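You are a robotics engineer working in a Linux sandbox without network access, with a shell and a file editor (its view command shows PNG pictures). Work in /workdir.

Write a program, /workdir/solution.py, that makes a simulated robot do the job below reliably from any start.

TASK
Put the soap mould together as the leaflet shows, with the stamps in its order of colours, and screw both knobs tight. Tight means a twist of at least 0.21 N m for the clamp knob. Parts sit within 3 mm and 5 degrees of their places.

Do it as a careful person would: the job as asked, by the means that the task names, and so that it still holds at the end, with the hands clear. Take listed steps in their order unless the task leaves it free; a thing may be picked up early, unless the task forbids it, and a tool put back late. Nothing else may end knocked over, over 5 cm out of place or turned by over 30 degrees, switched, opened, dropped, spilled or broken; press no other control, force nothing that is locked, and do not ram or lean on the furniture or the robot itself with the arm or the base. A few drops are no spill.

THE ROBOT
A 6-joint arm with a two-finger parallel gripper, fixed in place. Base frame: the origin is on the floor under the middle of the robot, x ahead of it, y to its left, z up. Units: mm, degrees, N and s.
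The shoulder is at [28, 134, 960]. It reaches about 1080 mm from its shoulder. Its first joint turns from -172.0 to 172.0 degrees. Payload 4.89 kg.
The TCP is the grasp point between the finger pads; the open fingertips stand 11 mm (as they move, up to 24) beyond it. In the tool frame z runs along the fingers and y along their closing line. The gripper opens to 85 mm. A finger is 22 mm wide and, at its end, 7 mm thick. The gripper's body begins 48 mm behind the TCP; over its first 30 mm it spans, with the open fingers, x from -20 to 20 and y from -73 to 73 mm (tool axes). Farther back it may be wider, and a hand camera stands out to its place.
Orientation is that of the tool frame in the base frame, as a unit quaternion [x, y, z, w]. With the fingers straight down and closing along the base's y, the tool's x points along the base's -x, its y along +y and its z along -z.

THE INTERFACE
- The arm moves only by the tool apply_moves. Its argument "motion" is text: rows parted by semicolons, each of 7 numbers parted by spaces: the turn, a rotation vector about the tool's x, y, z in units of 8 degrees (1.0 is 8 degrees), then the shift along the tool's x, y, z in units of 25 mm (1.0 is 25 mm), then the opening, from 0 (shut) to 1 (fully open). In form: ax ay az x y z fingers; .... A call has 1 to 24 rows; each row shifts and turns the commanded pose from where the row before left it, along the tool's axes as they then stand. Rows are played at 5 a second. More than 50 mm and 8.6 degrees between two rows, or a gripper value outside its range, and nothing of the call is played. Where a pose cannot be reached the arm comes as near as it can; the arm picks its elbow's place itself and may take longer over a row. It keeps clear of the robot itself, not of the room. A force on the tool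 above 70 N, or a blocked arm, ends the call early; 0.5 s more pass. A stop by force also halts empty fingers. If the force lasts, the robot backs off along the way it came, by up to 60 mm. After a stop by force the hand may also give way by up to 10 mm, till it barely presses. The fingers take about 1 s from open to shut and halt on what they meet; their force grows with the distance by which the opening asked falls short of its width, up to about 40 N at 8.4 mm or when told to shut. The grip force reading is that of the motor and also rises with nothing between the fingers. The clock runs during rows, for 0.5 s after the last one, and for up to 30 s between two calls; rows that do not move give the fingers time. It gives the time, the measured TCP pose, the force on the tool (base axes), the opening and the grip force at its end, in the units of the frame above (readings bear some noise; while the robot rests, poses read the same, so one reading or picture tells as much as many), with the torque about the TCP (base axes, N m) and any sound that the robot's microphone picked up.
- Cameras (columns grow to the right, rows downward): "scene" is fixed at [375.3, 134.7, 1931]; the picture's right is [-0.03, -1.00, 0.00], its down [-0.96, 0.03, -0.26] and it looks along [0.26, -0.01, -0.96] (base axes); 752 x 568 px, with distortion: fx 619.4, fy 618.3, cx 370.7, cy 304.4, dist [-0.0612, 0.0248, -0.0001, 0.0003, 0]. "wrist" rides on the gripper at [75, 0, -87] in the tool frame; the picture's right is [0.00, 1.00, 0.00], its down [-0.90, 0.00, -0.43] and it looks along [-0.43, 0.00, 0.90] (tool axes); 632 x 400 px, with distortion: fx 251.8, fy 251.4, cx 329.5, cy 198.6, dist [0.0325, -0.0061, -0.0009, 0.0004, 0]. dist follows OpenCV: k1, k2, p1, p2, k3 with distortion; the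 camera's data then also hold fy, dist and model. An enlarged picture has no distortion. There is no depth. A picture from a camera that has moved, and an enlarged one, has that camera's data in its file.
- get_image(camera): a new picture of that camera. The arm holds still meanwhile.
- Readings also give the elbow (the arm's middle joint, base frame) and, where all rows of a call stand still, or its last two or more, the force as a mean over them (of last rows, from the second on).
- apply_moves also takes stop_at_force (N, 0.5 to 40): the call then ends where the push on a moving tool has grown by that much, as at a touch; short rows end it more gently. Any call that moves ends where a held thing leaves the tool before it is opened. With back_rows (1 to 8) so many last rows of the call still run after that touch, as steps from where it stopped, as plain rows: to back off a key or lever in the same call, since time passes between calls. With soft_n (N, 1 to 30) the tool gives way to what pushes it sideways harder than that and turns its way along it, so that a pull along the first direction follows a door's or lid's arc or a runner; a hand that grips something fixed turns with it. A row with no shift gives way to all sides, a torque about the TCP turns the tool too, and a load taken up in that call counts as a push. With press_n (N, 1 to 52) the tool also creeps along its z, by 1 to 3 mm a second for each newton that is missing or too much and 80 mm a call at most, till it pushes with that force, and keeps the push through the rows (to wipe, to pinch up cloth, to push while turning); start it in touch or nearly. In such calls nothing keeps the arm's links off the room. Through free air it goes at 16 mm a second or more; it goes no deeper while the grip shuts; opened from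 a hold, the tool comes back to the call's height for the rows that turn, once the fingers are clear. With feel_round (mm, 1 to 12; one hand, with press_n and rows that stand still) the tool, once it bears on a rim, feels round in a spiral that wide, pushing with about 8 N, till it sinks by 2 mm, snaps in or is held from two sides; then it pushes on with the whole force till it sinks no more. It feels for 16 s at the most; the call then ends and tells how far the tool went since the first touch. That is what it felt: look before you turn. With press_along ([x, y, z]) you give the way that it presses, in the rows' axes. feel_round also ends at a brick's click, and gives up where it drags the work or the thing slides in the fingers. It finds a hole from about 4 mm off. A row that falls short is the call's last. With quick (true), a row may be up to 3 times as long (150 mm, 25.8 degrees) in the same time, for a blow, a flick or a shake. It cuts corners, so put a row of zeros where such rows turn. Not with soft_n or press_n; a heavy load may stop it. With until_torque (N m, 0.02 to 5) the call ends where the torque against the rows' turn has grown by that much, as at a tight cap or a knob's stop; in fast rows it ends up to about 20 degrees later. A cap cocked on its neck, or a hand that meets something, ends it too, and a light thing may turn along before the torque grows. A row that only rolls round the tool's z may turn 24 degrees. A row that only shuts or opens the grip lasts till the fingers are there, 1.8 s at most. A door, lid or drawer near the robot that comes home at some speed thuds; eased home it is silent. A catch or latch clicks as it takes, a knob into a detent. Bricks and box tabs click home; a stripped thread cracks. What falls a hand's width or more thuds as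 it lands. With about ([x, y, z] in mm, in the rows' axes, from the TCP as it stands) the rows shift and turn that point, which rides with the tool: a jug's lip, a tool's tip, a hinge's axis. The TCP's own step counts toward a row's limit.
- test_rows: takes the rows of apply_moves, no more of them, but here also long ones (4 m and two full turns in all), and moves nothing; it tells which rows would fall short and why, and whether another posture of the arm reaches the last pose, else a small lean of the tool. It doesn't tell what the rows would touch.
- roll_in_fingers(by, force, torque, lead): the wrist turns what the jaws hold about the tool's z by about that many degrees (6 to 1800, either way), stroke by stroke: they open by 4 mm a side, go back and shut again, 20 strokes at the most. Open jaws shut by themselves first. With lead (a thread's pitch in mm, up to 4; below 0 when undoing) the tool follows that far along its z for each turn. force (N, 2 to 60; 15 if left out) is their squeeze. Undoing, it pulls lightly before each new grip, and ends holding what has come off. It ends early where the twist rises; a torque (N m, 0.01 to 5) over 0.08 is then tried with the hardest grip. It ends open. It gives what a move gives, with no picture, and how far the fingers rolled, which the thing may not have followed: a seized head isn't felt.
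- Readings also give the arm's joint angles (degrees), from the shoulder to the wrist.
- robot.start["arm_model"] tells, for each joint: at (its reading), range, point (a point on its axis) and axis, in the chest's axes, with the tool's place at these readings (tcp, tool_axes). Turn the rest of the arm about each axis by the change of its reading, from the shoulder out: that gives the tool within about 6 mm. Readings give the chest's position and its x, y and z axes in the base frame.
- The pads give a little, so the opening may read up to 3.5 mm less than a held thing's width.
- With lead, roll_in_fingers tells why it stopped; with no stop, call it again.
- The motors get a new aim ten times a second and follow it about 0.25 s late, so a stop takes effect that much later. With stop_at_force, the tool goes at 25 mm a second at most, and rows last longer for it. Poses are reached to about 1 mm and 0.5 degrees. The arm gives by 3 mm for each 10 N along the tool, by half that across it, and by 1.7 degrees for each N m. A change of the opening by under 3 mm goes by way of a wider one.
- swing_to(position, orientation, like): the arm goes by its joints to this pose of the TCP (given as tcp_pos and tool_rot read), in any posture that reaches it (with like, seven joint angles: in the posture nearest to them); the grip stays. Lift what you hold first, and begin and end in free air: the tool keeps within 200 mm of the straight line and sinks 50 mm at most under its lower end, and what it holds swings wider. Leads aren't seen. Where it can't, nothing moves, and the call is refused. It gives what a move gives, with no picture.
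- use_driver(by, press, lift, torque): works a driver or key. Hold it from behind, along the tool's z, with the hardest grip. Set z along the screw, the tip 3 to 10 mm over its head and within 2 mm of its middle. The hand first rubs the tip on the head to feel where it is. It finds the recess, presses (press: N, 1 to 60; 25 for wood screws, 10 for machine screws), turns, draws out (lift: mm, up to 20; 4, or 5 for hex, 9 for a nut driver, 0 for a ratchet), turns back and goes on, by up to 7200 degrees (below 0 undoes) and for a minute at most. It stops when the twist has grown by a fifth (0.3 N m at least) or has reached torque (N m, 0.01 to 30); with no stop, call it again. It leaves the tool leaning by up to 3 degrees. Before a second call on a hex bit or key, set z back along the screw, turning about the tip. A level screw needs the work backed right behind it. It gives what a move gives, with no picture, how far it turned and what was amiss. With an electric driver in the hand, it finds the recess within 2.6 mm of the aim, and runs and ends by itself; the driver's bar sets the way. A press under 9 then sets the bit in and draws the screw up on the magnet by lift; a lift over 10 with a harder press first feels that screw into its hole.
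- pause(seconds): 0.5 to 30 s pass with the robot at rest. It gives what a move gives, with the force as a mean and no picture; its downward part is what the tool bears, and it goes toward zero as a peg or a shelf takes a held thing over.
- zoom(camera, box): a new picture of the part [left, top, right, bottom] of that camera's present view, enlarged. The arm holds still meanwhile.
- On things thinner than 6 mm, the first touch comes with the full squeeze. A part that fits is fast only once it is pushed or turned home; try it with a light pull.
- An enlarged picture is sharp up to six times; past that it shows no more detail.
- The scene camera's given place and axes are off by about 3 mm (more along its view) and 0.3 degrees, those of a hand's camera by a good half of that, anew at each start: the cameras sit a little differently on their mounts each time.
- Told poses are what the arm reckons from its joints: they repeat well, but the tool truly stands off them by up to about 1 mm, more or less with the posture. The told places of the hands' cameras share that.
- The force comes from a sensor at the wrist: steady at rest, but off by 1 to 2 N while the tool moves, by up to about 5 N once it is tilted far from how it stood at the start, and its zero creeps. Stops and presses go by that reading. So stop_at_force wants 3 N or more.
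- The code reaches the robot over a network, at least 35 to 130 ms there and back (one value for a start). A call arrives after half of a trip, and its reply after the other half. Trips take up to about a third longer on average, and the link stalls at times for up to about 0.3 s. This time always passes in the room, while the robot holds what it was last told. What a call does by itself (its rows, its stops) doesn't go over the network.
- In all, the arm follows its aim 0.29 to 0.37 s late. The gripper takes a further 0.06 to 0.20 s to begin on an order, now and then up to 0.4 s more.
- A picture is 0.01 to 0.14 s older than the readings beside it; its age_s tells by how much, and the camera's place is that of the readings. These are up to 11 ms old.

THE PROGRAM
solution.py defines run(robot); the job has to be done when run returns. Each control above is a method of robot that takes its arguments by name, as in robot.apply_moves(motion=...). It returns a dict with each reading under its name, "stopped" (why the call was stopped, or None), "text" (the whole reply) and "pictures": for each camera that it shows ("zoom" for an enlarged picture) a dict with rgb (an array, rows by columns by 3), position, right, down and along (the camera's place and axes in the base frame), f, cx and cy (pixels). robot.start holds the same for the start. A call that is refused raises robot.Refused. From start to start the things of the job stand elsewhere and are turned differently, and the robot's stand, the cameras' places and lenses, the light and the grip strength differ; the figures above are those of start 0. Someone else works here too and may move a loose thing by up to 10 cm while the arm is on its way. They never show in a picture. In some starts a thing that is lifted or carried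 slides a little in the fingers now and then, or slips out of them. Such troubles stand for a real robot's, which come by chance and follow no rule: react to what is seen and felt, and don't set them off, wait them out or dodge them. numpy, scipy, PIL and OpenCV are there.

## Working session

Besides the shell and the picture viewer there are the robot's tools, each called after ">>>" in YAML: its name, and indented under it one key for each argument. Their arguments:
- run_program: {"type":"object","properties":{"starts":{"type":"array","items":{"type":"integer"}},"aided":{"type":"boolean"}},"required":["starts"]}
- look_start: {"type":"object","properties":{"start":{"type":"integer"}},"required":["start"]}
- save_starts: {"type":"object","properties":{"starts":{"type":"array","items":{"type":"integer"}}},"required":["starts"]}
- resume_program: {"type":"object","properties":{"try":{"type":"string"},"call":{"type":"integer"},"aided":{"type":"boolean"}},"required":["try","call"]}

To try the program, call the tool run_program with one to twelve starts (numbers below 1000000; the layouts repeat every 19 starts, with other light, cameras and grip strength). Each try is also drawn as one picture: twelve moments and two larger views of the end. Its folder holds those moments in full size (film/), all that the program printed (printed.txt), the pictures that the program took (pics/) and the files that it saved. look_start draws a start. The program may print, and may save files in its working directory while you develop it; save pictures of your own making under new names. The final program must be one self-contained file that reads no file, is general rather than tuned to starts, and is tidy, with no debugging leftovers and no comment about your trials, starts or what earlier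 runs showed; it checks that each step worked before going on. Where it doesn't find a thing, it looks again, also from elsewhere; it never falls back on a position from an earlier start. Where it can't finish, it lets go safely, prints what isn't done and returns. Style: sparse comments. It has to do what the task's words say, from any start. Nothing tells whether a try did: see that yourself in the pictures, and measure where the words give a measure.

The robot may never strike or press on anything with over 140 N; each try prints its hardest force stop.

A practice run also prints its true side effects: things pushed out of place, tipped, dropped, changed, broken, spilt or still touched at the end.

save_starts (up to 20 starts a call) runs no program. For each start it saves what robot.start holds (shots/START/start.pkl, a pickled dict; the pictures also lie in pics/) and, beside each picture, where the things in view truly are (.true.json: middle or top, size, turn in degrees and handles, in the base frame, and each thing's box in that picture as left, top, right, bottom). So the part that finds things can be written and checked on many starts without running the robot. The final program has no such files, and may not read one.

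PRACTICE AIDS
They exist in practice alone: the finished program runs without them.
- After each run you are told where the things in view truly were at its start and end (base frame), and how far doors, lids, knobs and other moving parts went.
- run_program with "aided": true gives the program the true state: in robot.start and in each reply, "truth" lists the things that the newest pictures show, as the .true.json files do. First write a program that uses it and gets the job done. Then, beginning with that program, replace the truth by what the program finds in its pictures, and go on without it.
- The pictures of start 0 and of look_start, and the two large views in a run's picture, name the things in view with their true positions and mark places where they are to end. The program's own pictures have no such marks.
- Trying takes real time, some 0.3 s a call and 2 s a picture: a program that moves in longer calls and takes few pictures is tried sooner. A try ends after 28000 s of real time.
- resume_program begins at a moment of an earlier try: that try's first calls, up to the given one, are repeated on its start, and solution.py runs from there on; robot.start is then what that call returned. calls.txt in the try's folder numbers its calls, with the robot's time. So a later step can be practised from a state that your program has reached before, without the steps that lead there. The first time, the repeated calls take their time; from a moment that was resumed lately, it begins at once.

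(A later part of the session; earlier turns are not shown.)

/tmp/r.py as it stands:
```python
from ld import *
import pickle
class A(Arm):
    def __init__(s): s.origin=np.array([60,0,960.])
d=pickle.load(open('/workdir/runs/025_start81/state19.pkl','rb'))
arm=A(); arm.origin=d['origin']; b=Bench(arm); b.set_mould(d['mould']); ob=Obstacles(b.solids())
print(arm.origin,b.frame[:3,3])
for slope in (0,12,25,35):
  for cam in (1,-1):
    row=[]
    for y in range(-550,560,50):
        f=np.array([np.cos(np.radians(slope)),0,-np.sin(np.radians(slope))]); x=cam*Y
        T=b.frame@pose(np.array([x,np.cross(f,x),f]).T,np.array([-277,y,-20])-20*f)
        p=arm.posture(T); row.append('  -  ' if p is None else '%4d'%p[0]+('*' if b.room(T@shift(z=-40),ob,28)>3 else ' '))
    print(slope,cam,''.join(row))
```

```bash
cd /workdir; for s in 221 222 223 225 226 227; do echo "== $s"; grep -E 'FLIP|RECOV|FAILED' runs/037_start$s/log.txt | cut -c1-170; done
```

```text
== 221
  61   73.2 FLIP pink stamp 7.32024164897603 [-200. -370.   -1.    0.   90.    0.]
 139  191.3 RECOVERED pink stamp up 1.0
 156  217.0 FLIP yellow stamp 7.159473269310157 [  70. -280.   -1.   -0.  -90.    0.]
 181  260.8 FLIP yellow stamp 7.527660346200553 [-200.  380.  -12. -180.    0. -135.]
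 278  418.7 RECOVERED yellow stamp up 1.0
 295  446.8 FLIP knob 8.13321936779983 [-170. -250.   -2.   45.  -90.    0.]
 361  546.9 RECOVERED knob up 1.0
 375  568.4 FLIP knob 8.296722737143558 [  70. -280.   -2.   -0.  -90.    0.]
 398  612.1 FLIP knob 7.56228017397998 [-200.  380.   -9. -180.    0. -135.]
 490  763.9 RECOVERED knob up 1.0
 509  793.5 FLIP clamp bar 6.001616755672074 [  70.  -340.    74.7   -0.   -90.     0. ]
 532  831.0 FLIP clamp bar 7.827896677156546 [ -20. -370.    0.  -90.    0.   -0.]
 674 1068.3 RECOVERED clamp bar up 1.0
 696 1093.4 FLIP clamp bar 5.980327198050557 [ -50.  -400.    74.7 -135.    90.     0. ]
 722 1136.4 FLIP clamp bar inf None
 766 1204.6 RECOVERED clamp bar up 1.0
== 222
  61   71.1 FLIP pink stamp 8.059898324552204 [  40. -220.   -1.    0.  -90.    0.]
 137  180.0 RECOVERED pink stamp up 1.0
 151  200.2 FLIP yellow stamp 7.5055271075734735 [  40. -220.   -1.  135.   90.    0.]
 174  245.2 FLIP yellow stamp 8.105494271373377 [-200.  230.  -12.  180.    0. -180.]
 266  388.9 RECOVERED yellow stamp up 1.0
 282  412.2 FLIP knob 7.901023602852825 [  40. -220.   -2.   45.  -90.    0.]
 360  529.9 RECOVERED knob up 1.0
 374  551.9 FLIP knob 8.386389946149537 [  40. -430.   -2.  -90.  -90.    0.]
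 395  593.2 FLIP knob inf None
 448  665.3 RECOVERED knob up 1.0
 465  690.0 FLIP clamp bar 6.017844609204053 [  70.  -400.    74.7    0.   -90.     0. ]
 491  730.5 FLIP clamp bar 7.445240813794651 [-140. -340.    0.  -90.    0.  135.]
 611  895.9 RECOVERED clamp bar up 1.0
 627  922.1 FLIP clamp bar 6.302994371664188 [  70.  -400.    74.7   45.   -90.     0. ]
 654  966.3 FLIP clamp bar 7.760890930174 [ -80.  -490.   -17.2  180.     0.  -180. ]
 665  984.1 FLIPFAIL the fingers did not close on the clamp bar
 783 1167.3 RECOVERED clamp bar up 1.0
== 223
  61   73.0 FLIP pink stamp 7.004164201960252 [ -50.  -280.    -1.     0.1  -90.     0. ]
 139  192.1 RECOVERED pink stamp up 1.0
 157  224.1 FLIP yellow stamp 6.357055917591344 [-200.  -370.    -1.     0.1  -90.     0. ]
 180  260.4 FLIP yellow stamp 6.5498713272211795 [-200.  -370.   -12.   180.     0.   135.1]
 307  439.4 RECOVERED yellow stamp up 1.0
 324  462.5 FLIP knob 7.646190257052401 [ -50.  -310.    -2.     0.1  -90.     0. ]
 398  575.1 RECOVERED knob up 1.0
 412  595.3 FLIP knob 7.403582430081231 [ -80.  -250.    -2.    -0.1   90.     0. ]
 435  638.7 FLIP knob 7.576943679527677 [ -80.  -250.    -9.   180.     0.   135.1]
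 528  789.6 RECOVERED knob up 1.0
 544  814.3 FLIP clamp bar 6.356186323833527 [  70.  -310.    74.7  -90.1   90.     0. ]
 571  862.9 FLIP clamp bar 8.498533468438954 [  10.  -490.    -9.    90.     0.     0.1]
 836 1262.3 RECOVERED clamp bar up 1.0
 854 1285.0 FLIP clamp bar 6.504411084257542 [  70.  -340.    74.7  -90.1   90.     0. ]
 882 1334.3 FLIP clamp bar inf None
 929 1405.7 RECOVERED clamp bar up 1.0
== 225
  91  103.7 FLIP pink stamp 6.755499434036952 [-200.  230.   -1.   45.  -90.    0.]
 162  203.2 RECOVERED pink stamp up 1.0
 179  230.7 FLIP yellow stamp 6.7560506124053195 [  40. -250.   -1.    0.  -90.    0.]
 204  273.3 FLIP yellow stamp 6.722783987970519 [-200.  380.  -12.  180.    0. -135.]
 296  417.9 RECOVERED yellow stamp up 1.0
 313  445.1 FLIP knob 7.584093570424099 [  40. -250.   -2.    0.  -90.    0.]
 390  554.6 RECOVERED knob up 1.0
 405  582.4 FLIPFAIL a knob is not where it was
 464  681.9 RECOVERED knob up 1.0
 483  707.0 FLIP clamp bar 5.973782624372086 [  10.  -310.    74.7    0.   -90.     0. ]
 511  748.2 FLIP clamp bar 7.603557851379703 [ -80. -370.    0.  -90.    0.    0.]
 647  983.7 RECOVERED clamp bar up 1.0
 664 1004.6 FLIP clamp bar 5.957320700969481 [ -80.  -490.    65.7 -135.    90.     0. ]
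 673 1022.9 FLIPFAIL the clamp bar did not come up
 707 1054.1 RECOVERED clamp bar up 1.0
== 226
  61   71.0 FLIP pink stamp 6.7847142407128285 [-170. -250.   -1.   -0.  -90.    0.]
 132  168.7 RECOVERED pink stamp up 1.0
 149  191.5 FLIP yellow stamp 6.763321633469911 [-170. -340.   -1.    0.   90.    0.]
 171  232.2 FLIP yellow stamp 6.7977479438926665 [-170. -370.  -12.  180.    0.  180.]
 262  366.7 RECOVERED yellow stamp up 1.0
 279  390.2 FLIP knob 10.846638234552174 [-110. -220.   -2.    0.   90.    0.]
 347  490.8 RECOVERED knob up 1.0
 362  513.1 FLIP knob 7.559602368558361 [-140. -310.   -2.    0.   90.    0.]
 385  554.3 FLIP knob 7.588860687482086 [-140. -310.   -9.  180.    0.  135.]
 476  710.5 RECOVERED knob up 1.0
 495  733.9 FLIP clamp bar 6.5408405641234975 [  10.  -370.    74.7  -90.    90.     0. ]
 522  783.0 FLIP clamp bar 8.320792187944857 [-140.  470.   -9.   90.    0.   -0.]
 630  971.9 RECOVERED clamp bar up 1.0
 650  998.3 FLIP clamp bar 11.655988643428977 [-140.  -310.    74.7  135.   -90.     0. ]
 681 1051.8 FLIP clamp bar inf None
 728 1125.2 RECOVERED clamp bar up 1.0
== 227
  61   71.0 FLIP pink stamp 6.782509704327627 [ -20. -220.   -1.   -0.  -90.    0.]
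 129  170.8 RECOVERED pink stamp up 1.0
 144  192.2 FLIP yellow stamp 6.800004323106857 [-200.  230.   -1.   -0.  -90.    0.]
 166  230.9 FLIP yellow stamp 7.573974595528488 [-200.  380.  -12. -180.    0. -135.]
 260  378.3 RECOVERED yellow stamp up 1.0
 277  405.5 FLIP knob 7.567457694293203 [ -20. -220.   -2.   -0.  -90.    0.]
 343  504.6 RECOVERED knob up 1.0
 357  524.5 FLIP knob 7.6595405985203175 [-200. -340.   -2.   -0.  -90.    0.]
 376  557.5 FLIP knob 9.064432130829086 [-200. -340.   -9.  180.    0.  180.]
 467  698.9 RECOVERED knob up 1.0
 485  724.7 FLIP clamp bar 6.498043330242345 [  40.  -310.    74.7  -90.    90.     0. ]
 515  777.6 FLIP clamp bar inf None
 557  844.5 RECOVERED clamp bar up 1.0
 574  873.2 FLIP clamp bar 6.1022342515599775 [ -80.  -490.    65.7  -45.    90.     0. ]
 599  918.5 FLIP clamp bar inf None
 645  986.3 RECOVERED clamp bar up 1.0
```

```bash
cd /workdir; wc -l src/*.py; cat dev/r.py; cat dev/build.py; ls dev
```

```text
   164 src/a_geometry.py
   183 src/b_kit.py
   149 src/c_arm.py
   250 src/d_vision.py
   139 src/e_bench.py
   374 src/f_find.py
   280 src/g_plan.py
   531 src/h_job.py
  2070 total
ONLY=[0,1,18,19,16,17]
ROUNDS=8
import sys,glob
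src=''.join(open(f).read() for f in sorted(glob.glob('/workdir/src/*.py')))
open('/workdir/dev/lib.py','w').write(src)
for h in sys.argv[1:]: src+='\n\n'+open('/workdir/dev/'+h+'.py').read()
open('/workdir/solution.py','w').write(src.rstrip()+'\n')
compile(src,'solution','exec')
build.py
cal.pkl
cal10.pkl
collect.py
drop.py
dropx.py
e1.py
e2.py
e3.py
e4.py
e5.py
e6.py
ed.py
ex_head.py
exh.py
exi.py
fast.py
flip.py
holds.py
ld.py
leaf.pkl
lf.sh
lg.sh
lib.py
log.py
m1.py
m2.py
meas.py
mem.py
pushes.py
r.py
sg.py
st_bars.pkl
st_cal.pkl
st_ends.pkl
st_knob.pkl
st_long.pkl
st_shorts.pkl
st_side.pkl
st_sides.pkl
stock19.pkl
stock20.pkl
stock21.pkl
stock22.pkl
stock23.pkl
stock24.pkl
stock25.pkl
stock26.pkl
stock27.pkl
stock28.pkl
stock29.pkl
stock30.pkl
stock31.pkl
stock32.pkl
stock33.pkl
stock34.pkl
stock35.pkl
stock36.pkl
stock37.pkl
t1.py
t10.py
t11.py
t12.py
t13.py
t14.py
t15.py
t16.py
t17.py
t18.py
t19.py
t2.py
t20.py
t21.py
t22.py
t23.py
t24.py
t25.py
t26.py
t27.py
t28.py
t3.py
t4.py
t5.py
t6.py
t7.py
t8.py
t9.py
tmp.pkl
tmp.py
tmp2.pkl
vw.py
x1.py
x2.py
```

```bash
cd /workdir; cat src/a_geometry.py src/b_kit.py src/c_arm.py
```

```text
"""Assembles the soap mould from its leaflet. Units: mm, degrees, N; poses are 4 x 4 matrices."""
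import functools
import itertools

import cv2
import numpy as np
from scipy import ndimage, optimize
from scipy.spatial.transform import Rotation

X, Y, Z = np.eye(3)


class Trouble(Exception):
    """A step went wrong in a way that a new look and a new try may mend."""


class Jam(Trouble):
    """A part was offered to its place and did not go in."""


# ---------------------------------------------------------------- poses

def unit(v):
    return v / (np.linalg.norm(v, axis=-1, keepdims=True) + 1e-12)


def pose(rotation, position):
    T = np.eye(4)
    T[:3, :3], T[:3, 3] = rotation, position
    return T


def shift(x=0.0, y=0.0, z=0.0):
    return pose(np.eye(3), (x, y, z))


def turn(axis, degrees):
    return pose(cv2.Rodrigues(np.radians(degrees) * np.asarray(axis, float))[0], 0)


def twist(step):
    """The pose of a shift and a rotation vector in degrees."""
    return shift(*step[:3]) @ turn(step[3:], 1)


def inv(T):
    return pose(T[:3, :3].T, -T[:3, :3].T @ T[:3, 3])


def carry(T, points):
    return np.asarray(points, float) @ T[:3, :3].T + T[:3, 3]


def gap(A, B):
    """Shift and rotation vector from A to B, in A's axes."""
    D = inv(A) @ B
    return np.r_[D[:3, 3], Rotation.from_matrix(D[:3, :3]).as_rotvec(degrees=True)]


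def apart(A, B):
    step = gap(A, B)
    return np.linalg.norm(step[:3]), np.linalg.norm(step[3:])


def angle(u, v):
    return np.degrees(np.arccos(np.clip(unit(u) @ unit(v), -1, 1)))


def bearing(v):
    return np.degrees(np.arctan2(v[1], v[0]))


def swing(u, v):
    """The shortest turn that takes direction u to v."""
    axis = np.cross(u, v)
    return turn(unit(axis) if np.linalg.norm(axis) > 1e-9 else X, angle(u, v))


def about(point, T):
    return shift(*point) @ T @ shift(*-np.asarray(point, float))


def raised(T, height):
    return shift(z=height) @ T


def downward(position, heading, pitch=0.0):
    """A tool pose with the fingers down and the camera's side toward the heading."""
    return shift(*position) @ turn(Z, heading) @ turn(X, 180) @ turn(Y, pitch)


class Solid:
    """A box, or a cylinder round its own z."""

    def __init__(self, T, half, disc=False):
        self.T, self.half, self.disc = T, np.asarray(half, float), disc

    @property
    def top(self):
        return self.T[2, 3] + np.abs(self.T[2, :3]) @ self.half

    def moved(self, T):
        return Solid(T @ self.T, self.half, self.disc)

    def distance(self, points):
        local = np.abs((points - self.T[:3, 3]) @ self.T[:3, :3])
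        if self.disc:
            over = np.stack([np.hypot(local[..., 0], local[..., 1]), local[..., 2]], -1) - self.half[1:]
        else:
            over = local - self.half
        return np.sqrt((np.maximum(over, 0) ** 2).sum(-1)) + np.minimum(over.max(-1), 0)

    def entry(self, start, end, grow=0.0):
        """The share of the way from start to end at which a line enters; over 1 if it does not."""
        local, way = (start - self.T[:3, 3]) @ self.T[:3, :3], (end - start) @ self.T[:3, :3] + 1e-9
        half = self.half * ((0.85, 0.85, 1) if self.disc else 1) + grow
        a, b = (-half - local) / way, (half - local) / way
        enter, leave = np.minimum(a, b).max(-1), np.maximum(a, b).min(-1)
        return np.where((enter < leave) & (leave > 0), enter, np.inf)

    def hides(self, eye, points, grow=0.0):
        return self.entry(eye, points, grow) < 1

    def skin(self, spacing):
        """Points all over the surface."""
        axes = [np.linspace(-h, h, int(np.ceil(2 * h / spacing)) + 1) for h in self.half]
        grid = np.stack(np.meshgrid(*axes, indexing="ij"), -1).reshape(-1, 3)
        grid = grid[(np.abs(grid) >= self.half - 1e-6).any(1)]
        if self.disc:
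            grid[:, :2] *= np.minimum(1, self.half[0] / (np.hypot(*grid[:, :2].T) + 1e-9))[:, None]
        return carry(self.T, grid)


def block(xs, ys, zs, disc=False):
    low, high = np.sort([xs, ys, zs], axis=1).T
    return Solid(shift(*(low + high) / 2), (high - low) / 2, disc)


class Obstacles:
    def __init__(self, solids):
        self.solids = solids
        self.poses, self.halves = np.array([s.T for s in solids]), np.array([s.half for s in solids])

    def room(self, points, radii=0.0):
        """The least distance to some balls, counted up to 30 mm."""
        middle = (points.min(0) + points.max(0)) / 2
        spread = (np.linalg.norm(points - middle, axis=1) + radii).max()
        local = np.einsum("ni,nij->nj", middle - self.poses[:, :3, 3], self.poses[:, :3, :3])
        bounds = np.linalg.norm(np.maximum(np.abs(local) - self.halves, 0), axis=1) - spread
        least = 30.0
        for index in np.argsort(bounds):
            if bounds[index] > least or least < -3:
                break
            least = min(least, (self.solids[index].distance(points) - radii).min())
        return least

    def ground(self, points, depth=120.0):
        """The height of the first surface under each point."""
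        middle, spread = points.mean(0), np.ptp(points, axis=0).max()
        shares = [solid.entry(points, points - depth * Z, -1.2)
                  for solid in self.solids if solid.distance(middle) < spread + depth]
        return points[:, 2] + 1.2 - depth * np.clip(np.min(shares + [np.ones(len(points))], axis=0), 0, 1)


# ---------------------------------------------------------------- the kit
# The mould's frame lies in the middle of the base's top face, x pointing away from the red mark.
# A part's frame lies in its middle, x along its length, z up as it is fitted, slots toward +y.

MAT, TABLE = -18.0, -27.0
MAT_X, MAT_Y = (-238.0, 118.0), (-449.0, 449.0)
TABLE_X, TABLE_Y = (-278.0, 575.0), (-660.0, 660.0)
WALL_TOP = 40.0
STUD_Y, STUD_TOP = 139.0, 68.5
RACK_X, RACK_HEIGHT = (-105, -15), 13.0
RACK_SLOTS = {215: 11, 259: 11, 302: 5, 341: 5, 380: 5, 419: 5}  # places along y and widths
BENCH_HEIGHT = 740.0
HUES = {"green": 125, "blue": 220, "yellow": 47, "pink": 348}
MATERIALS = {  # hue, saturation and value, with the leaflet's paper at 200
    "green": ((105, 155), (0.22, 1), (40, 999)), "blue": ((205, 235), (0.36, 1), (40, 999)),
    "yellow": ((43, 62), (0.47, 1), (70, 999)), "pink": ((315, 359), (0.17, 0.55), (70, 999)),
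    "brown": ((10, 29), (0.17, 0.62), (45, 190)), "wood": ((28, 45), (0.14, 0.55), (115, 999)),
    "white": ((0, 360), (0, 0.14), (150, 999)), "black": ((0, 360), (0, 0.5), (0, 72)),
    "brass": ((33, 43), (0.64, 1), (60, 999))}


def edge(a, b, normal_1, normal_2, spacing=4.0):
    """Rows of point, direction and the normals of the two faces that meet there."""
    a, b = np.asarray(a, float), np.asarray(b, float)
    length = np.linalg.norm(b - a)
    margin = min(1.5, 0.3 * length) / length
    share = np.linspace(margin, 1 - margin, max(3, int(length / spacing)))[:, None]
    return np.hstack([a + share * (b - a), np.tile(np.r_[unit(b - a), normal_1, normal_2], (len(share), 1))])


def ring(centre, radius, slopes=(90, 90), count=24, lobes=0.0):
    """A round edge between two faces whose normals rise by these slopes."""
    turns = np.arange(count) * 2 * np.pi / count

    def rim(t):
        return (radius - lobes * (1 + np.cos(8 * t)))[:, None] * np.c_[np.cos(t), np.sin(t), 0 * t]

    along = unit(rim(turns + 1e-3) - rim(turns - 1e-3))
    normals = [np.cos(slope) * np.cross(along, Z) + np.sin(slope) * Z for slope in np.radians(slopes)]
    return np.hstack([centre + rim(turns), along, *normals])


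def marking(xs, ys, spacing=4.0):
    corners = [(xs[i], ys[j], 0) for i, j in ((0, 0), (1, 0), (1, 1), (0, 1))]
    return [edge(a, b, Z, Z, spacing) for a, b in zip(corners, corners[1:] + corners[:1])]


def prism(outline, depth, axes=(X, Y, Z)):
    """The edges of a counter-clockwise outline drawn out along the third axis."""
    u, v, w = axes
    corners = [a * u + b * v for a, b in outline]
    lines = []
    for a, b, c in zip(corners, corners[1:] + corners[:1], corners[2:] + corners[:2]):
        normal, following = unit(np.cross(b - a, w)), unit(np.cross(c - b, w))
        for face in (w, -w):
            lines.append(edge(a + face * depth / 2, b + face * depth / 2, face, normal))
        if np.cross(normal, following) @ w > 0:
            lines.append(edge(b - w * depth / 2, b + w * depth / 2, normal, following))
    return lines


def slotted(length, width, slots, depth, flipped=False):
    """A rectangle with slots, given as (place, width), in its upper side."""
    outline = [(-length / 2, -width / 2), (length / 2, -width / 2), (length / 2, width / 2)]
    for place, size in sorted(slots, reverse=True):
        outline += [(place + size / 2, width / 2), (place + size / 2, width / 2 - depth),
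                    (place - size / 2, width / 2 - depth), (place - size / 2, width / 2)]
    outline.append((-length / 2, width / 2))
    return [(-a, -b) for a, b in outline] if flipped else outline


class Shape:
    def __init__(self, name, size, lines, material, twins=(), disc=False, waist=0.0):
        self.name, self.size, self.material = name, np.array(size, float), material
        self.edges = np.vstack(lines)
        self.line = np.concatenate([[i] * len(rows) for i, rows in enumerate(lines)])
        self.twins = [np.eye(4)] + list(twins)  # turns that leave it the same
        self.flip = shift(z=2 * waist) @ turn(X, 180)  # the turn that leaves it nearly the same, but upside down
        self.disc, self.thin = disc, size[1] < 6
        self.solid = Solid(np.eye(4), self.size / 2, disc)

    def stray(self, A, B):
        """How far any corner moves from one pose to the other."""
        corners = self.solid.skin(400)
        return np.linalg.norm(carry(A, corners) - carry(B, corners), axis=1).max()


def wall(name, size, slots):
    lines = prism(slotted(size[0], size[1], slots, 4), size[2])
    return Shape(name, size, lines, "wood", [turn(Y, 180)])


def divider(name, length, places, from_below):
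    outline = slotted(length, 40, [(place, 4.5) for place in places], 20, from_below)
    return Shape(name, (length, 4, 40), prism(outline, 4, (X, Z, -Y)), "white", [turn(Z, 180)])


def clamp_bar():
    lines = prism(slotted(185.4, 19.5, [(0, 169.5)], 7.5, True), 36, (X, Z, -Y))
    lines += [ring(9.75 * Z, 4.85), ring(-2.25 * Z, 4.85, (-90, -90))]
    return Shape("clamp bar", (185.4, 36, 19.5), lines, "brown", [turn(Z, 180)], waist=3.75)


def stamp(colour):
    lines = [ring(4.5 * Z, 17, (90, 0), 48), ring(-6 * Z, 17, (-90, 0), 48)]
    return Shape(colour + " stamp", (34, 34, 12), lines, colour, [turn(Z, a) for a in range(15, 360, 15)], True, -0.75)


def knob():
    lines = [ring(9 * Z, 6.05), ring(9 * Z, 4.3), ring(-9 * Z, 4.3, (-90, -90)), ring(-9 * Z, 11.25, (0, -90), 40)]
    lines += [ring(z * Z, radius, slopes, 64, 0.96) for z, radius, slopes in (
        (8.9, 14.6, (90, 45)), (7.3, 16, (45, 0)), (-4.7, 16, (0, -45)), (-6.3, 14.6, (-45, -90)))]
    return Shape("knob", (32, 32, 18), lines, "black brass", [turn(Z, a) for a in range(45, 360, 45)], True, 1.3)


def mould_base():
    lines = marking((-97.9, 97.9), (-164.8, 164.8), 8) + marking((-97.9, -87.9), (-59.4, 59.4))[:3]
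    for x in (-78, 78):
        lines += marking((x - 6.1, x + 6.1), (-155.6, 155.6), 8)
    lines += [ring((x, y, 6.45), 3, count=16) for x, y in PEGS]
    lines += [ring((0, y, STUD_TOP), 3, count=16) for y in (-STUD_Y, STUD_Y)]
    base = Shape("base", (196, 330, 18), lines, "wood")
    base.solid = block((-98, 98), (-165, 165), (MAT, 0))
    return base


def leaflet_pose(x, y, yaw):
    """The leaflet standing with the middle of its foot at x, y; its own x runs to the right, its y up."""
    return shift(x, y, TABLE + 5) @ turn(Z, yaw - 90) @ turn(X, 60) @ shift(y=148.5)


PEGS = [(x, y) for x in (37, -37) for y in (90, 30, -30, -90)]  # in the leaflet's reading order
SIDE = wall("mould side", (309.4, 12, 45), [(-123, 10.5), (-60, 4.5), (0, 4.5), (60, 4.5), (123, 10.5)])
END = wall("mould end", (151, 10, 40), [(0, 4.5)])
LONG = divider("long divider", 243, (-60, 0, 60), False)
SHORT = divider("short divider", 151, (0,), True)
BOARDS = (SIDE, END, LONG, SHORT)
BAR, KNOB, BASE = clamp_bar(), knob(), mould_base()
STAMPS = {colour: stamp(colour) for colour in HUES}
LEAFLET = Shape("leaflet", (420, 297, 2), marking((-210, 210), (-148.5, 148.5), 10), "white")
LEAFLET_ROOM = block((-290, 290), (-150, 170), (-200, 35)).moved(leaflet_pose(150, 0, 0))  # where the leaflet may stand
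KIT = {SIDE: 2, END: 2, LONG: 1, SHORT: 3, BAR: 2, KNOB: 2, **{shape: 2 for shape in STAMPS.values()}}


class Place:
    """Where a part belongs, and how far above that it meets its peg, slot or stud.

    A board goes in corner first: tipping holds its roll and pitch and how far short of the slot's corner it starts.
    """

    def __init__(self, shape, T, mouth, tipping=None):
        self.shape, self.T, self.mouth, self.tipping = shape, T, mouth, tipping


def places(order):
    """The leaflet's steps, given its order of colours."""
    return ([Place(STAMPS[colour], shift(x, y, 6), 6.5) for colour, (x, y) in zip(order, PEGS)]
            + [Place(SIDE, shift(78 * s, 0, 17.5) @ turn(Z, 90 * s), 5, (8, 1, 1.8, 1.8)) for s in (1, -1)]
            + [Place(END, shift(0, 123 * s, 20) @ turn(Z, 90 + 90 * s), 40, (8, 2, 1.5, 1.8)) for s in (1, -1)]
            + [Place(LONG, shift(0, 0, 20) @ turn(Z, 90), 40, (10, 1.3, 1.5, 1.6))]
            + [Place(SHORT, shift(0, y, 20), 40, (10, 2, 1.5, 1.6)) for y in (0, 60, -60)]
            + [Place(BAR, shift(0, STUD_Y * s, 42.25), STUD_TOP - 40) for s in (1, -1)]
            + [Place(KNOB, shift(0, STUD_Y * s, 61), STUD_TOP - 52) for s in (1, -1)])


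def surroundings():
    """The table and the walls round it."""
    return ([block(TABLE_X, TABLE_Y, (TABLE - 60, TABLE)), block((TABLE_X[1] + 10, 800), (-800, 800), (-800, 1500))]
            + [block((-1500, 800), (sign * 672, sign * 900), (-800, 1500)) for sign in (-1, 1)])


def fixtures():
    """The mat, the base and the rack, in the mould's frame."""
    solids = [block(MAT_X, MAT_Y, (TABLE - 5, MAT)), BASE.solid]
    for sign in (-1, 1):
        solids.append(block((-4, 4), (sign * STUD_Y - 4, sign * STUD_Y + 4), (0, STUD_TOP), True))
        solids += [block((x * 74, x * 111), (sign * 140, sign * 178), (MAT, MAT + 10)) for x in (-1, 1)]
    solids += [block((x - 3.5, x + 3.5), (y - 3.5, y + 3.5), (0, 6.5), True) for x, y in PEGS]
    for x, (y, slot), s in itertools.product(RACK_X, RACK_SLOTS.items(), (-1, 1)):
        solids.append(block((x - 8, x + 8), (y + s * slot / 2, y + s * (slot / 2 + 7)), (MAT, MAT + RACK_HEIGHT)))
    return solids


# ---------------------------------------------------------------- the arm

FULL_OPEN = 85.0
ROLL_LIMIT = 167.0
CAMERA_PITCH = 25.5
CAMERA = shift(75, 0, -87) @ turn(Y, -CAMERA_PITCH) @ turn(Z, 90)


def tip_length(opening):
    """How far the fingertips stand beyond the TCP."""
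    return np.sqrt(57.5 ** 2 - (opening / 2 - 5.7) ** 2) - 33


def finger_solids(opening):
    tip, inner = tip_length(opening), opening / 2
    solids = [block((-20, 20), (-38, 38), (-100, -54))]
    for s in (-1, 1):
        solids += [block((-11, 11), (s * inner, s * (inner + 7.5)), (tip - 18, tip)),
                   block((-11, 11), (s * inner, s * (inner + 14)), (tip - 37, tip - 18)),
                   block((-16, 16), (s * inner, s * (inner + 32)), (tip - 55, tip - 37)),
                   block((-20, 20), (s * 8, s * max(inner + 33, 54)), (-64, tip - 55)),
                   block((-14, 14), (s * 30, s * 75), (-96, -56))]
    return solids


@functools.lru_cache(None)
def hand_balls(opening):
    """The fingers and the rest of the hand, each as points and radii in the tool's frame."""
    solids = finger_solids(opening)
    fingers = np.vstack([solid.skin(5) for solid in solids if solid.half[0] < 12])
    links = np.vstack([solid.skin(12) for solid in solids if solid.half[0] >= 12])
    balls = np.array([(0, 0, -105, 45), (0, 0, -140, 45), (0, 0, -175, 45), (81, 0, -100, 26), (55, 0, -118, 17),
                      (-48, 0, -95, 24), (-48, 0, -118, 24)], float)
    return (fingers, 0.0), (links, 2.0), (balls[:, :3], balls[:, 3])


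class Arm:
    UPPER, FORE, OFFSET, WRIST, TOOL = 425.0, 392.0, 134.0, 100.0, 242.0

    def __init__(self, robot):
        self.robot = robot
        self.origin = np.add(robot.start["chest position"], robot.start["arm_model"]["point"][0])
        self.opening = FULL_OPEN
        self.read(robot.start)
        self.aim = self.T

    def read(self, reply):
        self.reply = reply
        self.T = pose(Rotation.from_quat(reply["tool_rot"]).as_matrix(), reply["tcp_pos"])
        self.force = np.array(reply.get("mean force", reply["contact_force"]))
        self.width = reply["gripper_width"]
        return reply

    def posture(self, T):
        """The last joint's angle and the links as balls, or None if T is out of reach."""
        z = T[:3, 2]
        wrist = T[:3, 3] - self.TOOL * z
        offset = wrist - self.origin
        if np.hypot(*offset[:2]) < 260:
            return None
        pan = np.arctan2(offset[1], offset[0]) - np.arcsin(self.OFFSET / np.hypot(*offset[:2]))
        ahead, left = np.array([np.cos(pan), np.sin(pan), 0]), np.array([-np.sin(pan), np.cos(pan), 0])
        if abs(z @ left) > 0.9:
            return None
        outward = unit(np.cross(z, left))
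        knuckle = wrist - self.WRIST * outward
        span = knuckle - self.OFFSET * left - self.origin
        length = np.linalg.norm(span)
        if not 190 < length < self.UPPER + self.FORE - 8:
            return None
        lift = np.arctan2(span @ ahead, span[2]) - np.arccos(
            (self.UPPER ** 2 + length ** 2 - self.FORE ** 2) / (2 * self.UPPER * length))
        elbow = self.origin + self.UPPER * (np.sin(lift) * ahead + np.cos(lift) * Z)
        forearm = self.origin + span - elbow
        fold = np.degrees(np.arctan2(forearm @ ahead, forearm[2]) % (2 * np.pi) + np.arctan2(outward[2], outward @ ahead))
        if fold > 238 - 45 * max(0, z @ left):  # the wrist would meet its stop or the stand
            return None
        roll = np.degrees(np.arctan2(z @ np.cross(-outward, T[:3, 0]), -outward @ T[:3, 0]))
        links = [(wrist + 60 * z, wrist - 30 * z, 3, 48), (wrist, knuckle - 30 * outward, 3, 48),
                 (knuckle, self.origin + span - 30 * left, 4, 50), (self.origin + span, elbow, 8, 48),
                 (elbow - 20 * left, elbow + 160 * left, 3, 68)]
        return (roll, np.vstack([np.linspace(a, b, n) for a, b, n, _ in links]),
                np.concatenate([[r] * n for _, _, n, r in links]))

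    def reaches(self, T):
        found = self.posture(T)
        return found is not None and abs(found[0]) < ROLL_LIMIT

    def between(self, A, B, stride=45.0, sweep=8.0):
        """Poses from A to B in a straight line, the wrist rolling the way that its joint allows."""
        tilt = swing(A[:3, 2], B[:3, 2])
        lean = gap(np.eye(4), tilt)[3:]
        roll = gap(pose((tilt @ A)[:3, :3], 0), pose(B[:3, :3], 0))[5]
        ends = self.posture(A), self.posture(B)
        if None not in ends:
            travel = ends[1][0] - ends[0][0]
            pan = bearing(B[:3, 3] - self.origin) - bearing(A[:3, 3] - self.origin)
            roll += 360 * round((travel - pan - roll) / 360)
        count = max(np.linalg.norm(B[:3, 3] - A[:3, 3]) / stride, (abs(roll) + np.linalg.norm(lean)) / sweep, 1)
        return [pose((turn(lean, s) @ A @ turn(Z, s * roll))[:3, :3], A[:3, 3] + s * (B[:3, 3] - A[:3, 3]))
                for s in np.linspace(0, 1, int(np.ceil(count)) + 1)[1:]]

    def play(self, poses, **options):
        """Moves through the poses, one row each. True if nothing ended the move early."""
        for first in range(0, len(poses), 24):
            rows = []
            for T in poses[first:first + 24]:
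                step = gap(self.aim, T)
                rows.append(" ".join("%.5f" % v for v in (*step[3:] / 8, *step[:3] / 25, self.opening / FULL_OPEN)))
                self.aim = T
            reply = self.read(self.robot.apply_moves(motion="; ".join(rows), **options))
            if reply["stopped"] or "out of reach" in reply["text"]:
                self.aim = self.T
                return False
        return True

    def move(self, *stops, stride=45.0, rest=0, **options):
        poses, last = [], self.aim
        for T in stops:
            if max(apart(last, T)) > 0.01:
                poses += poses[-1:] + self.between(last, T, stride)
            last = T
        return self.play((poses or [last]) + [last] * rest, **options)

    def travel(self, *stops, rest=0):
        """A move through free air; the reckoned aim is trimmed by the readings before and after it."""
        self.aim = self.aim @ twist(0.7 * gap(self.aim, self.T))
        return self.move(*stops, rest=rest)

    def settle(self, T, within=0.25):
        """Brings the tool as near to T as it will come. Each try starts higher, as small steps are ignored."""
        self.travel(T, rest=1)
        for _ in range(3):
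            error = gap(self.T, T)
            if np.hypot(*error[:2]) < within and abs(error[2]) < 1 and np.abs(error[3:]).max() < 0.2:
                break
            self.aim = self.T
            self.play([raised(T, 3), raised(T, 1.5), T, T])

    def set_fingers(self, opening):
        self.opening = float(np.clip(opening, 0, FULL_OPEN))
        self.play([self.aim])

    def still(self):
        """The force at rest."""
        self.play([self.aim] * 2)
        return self.force
```

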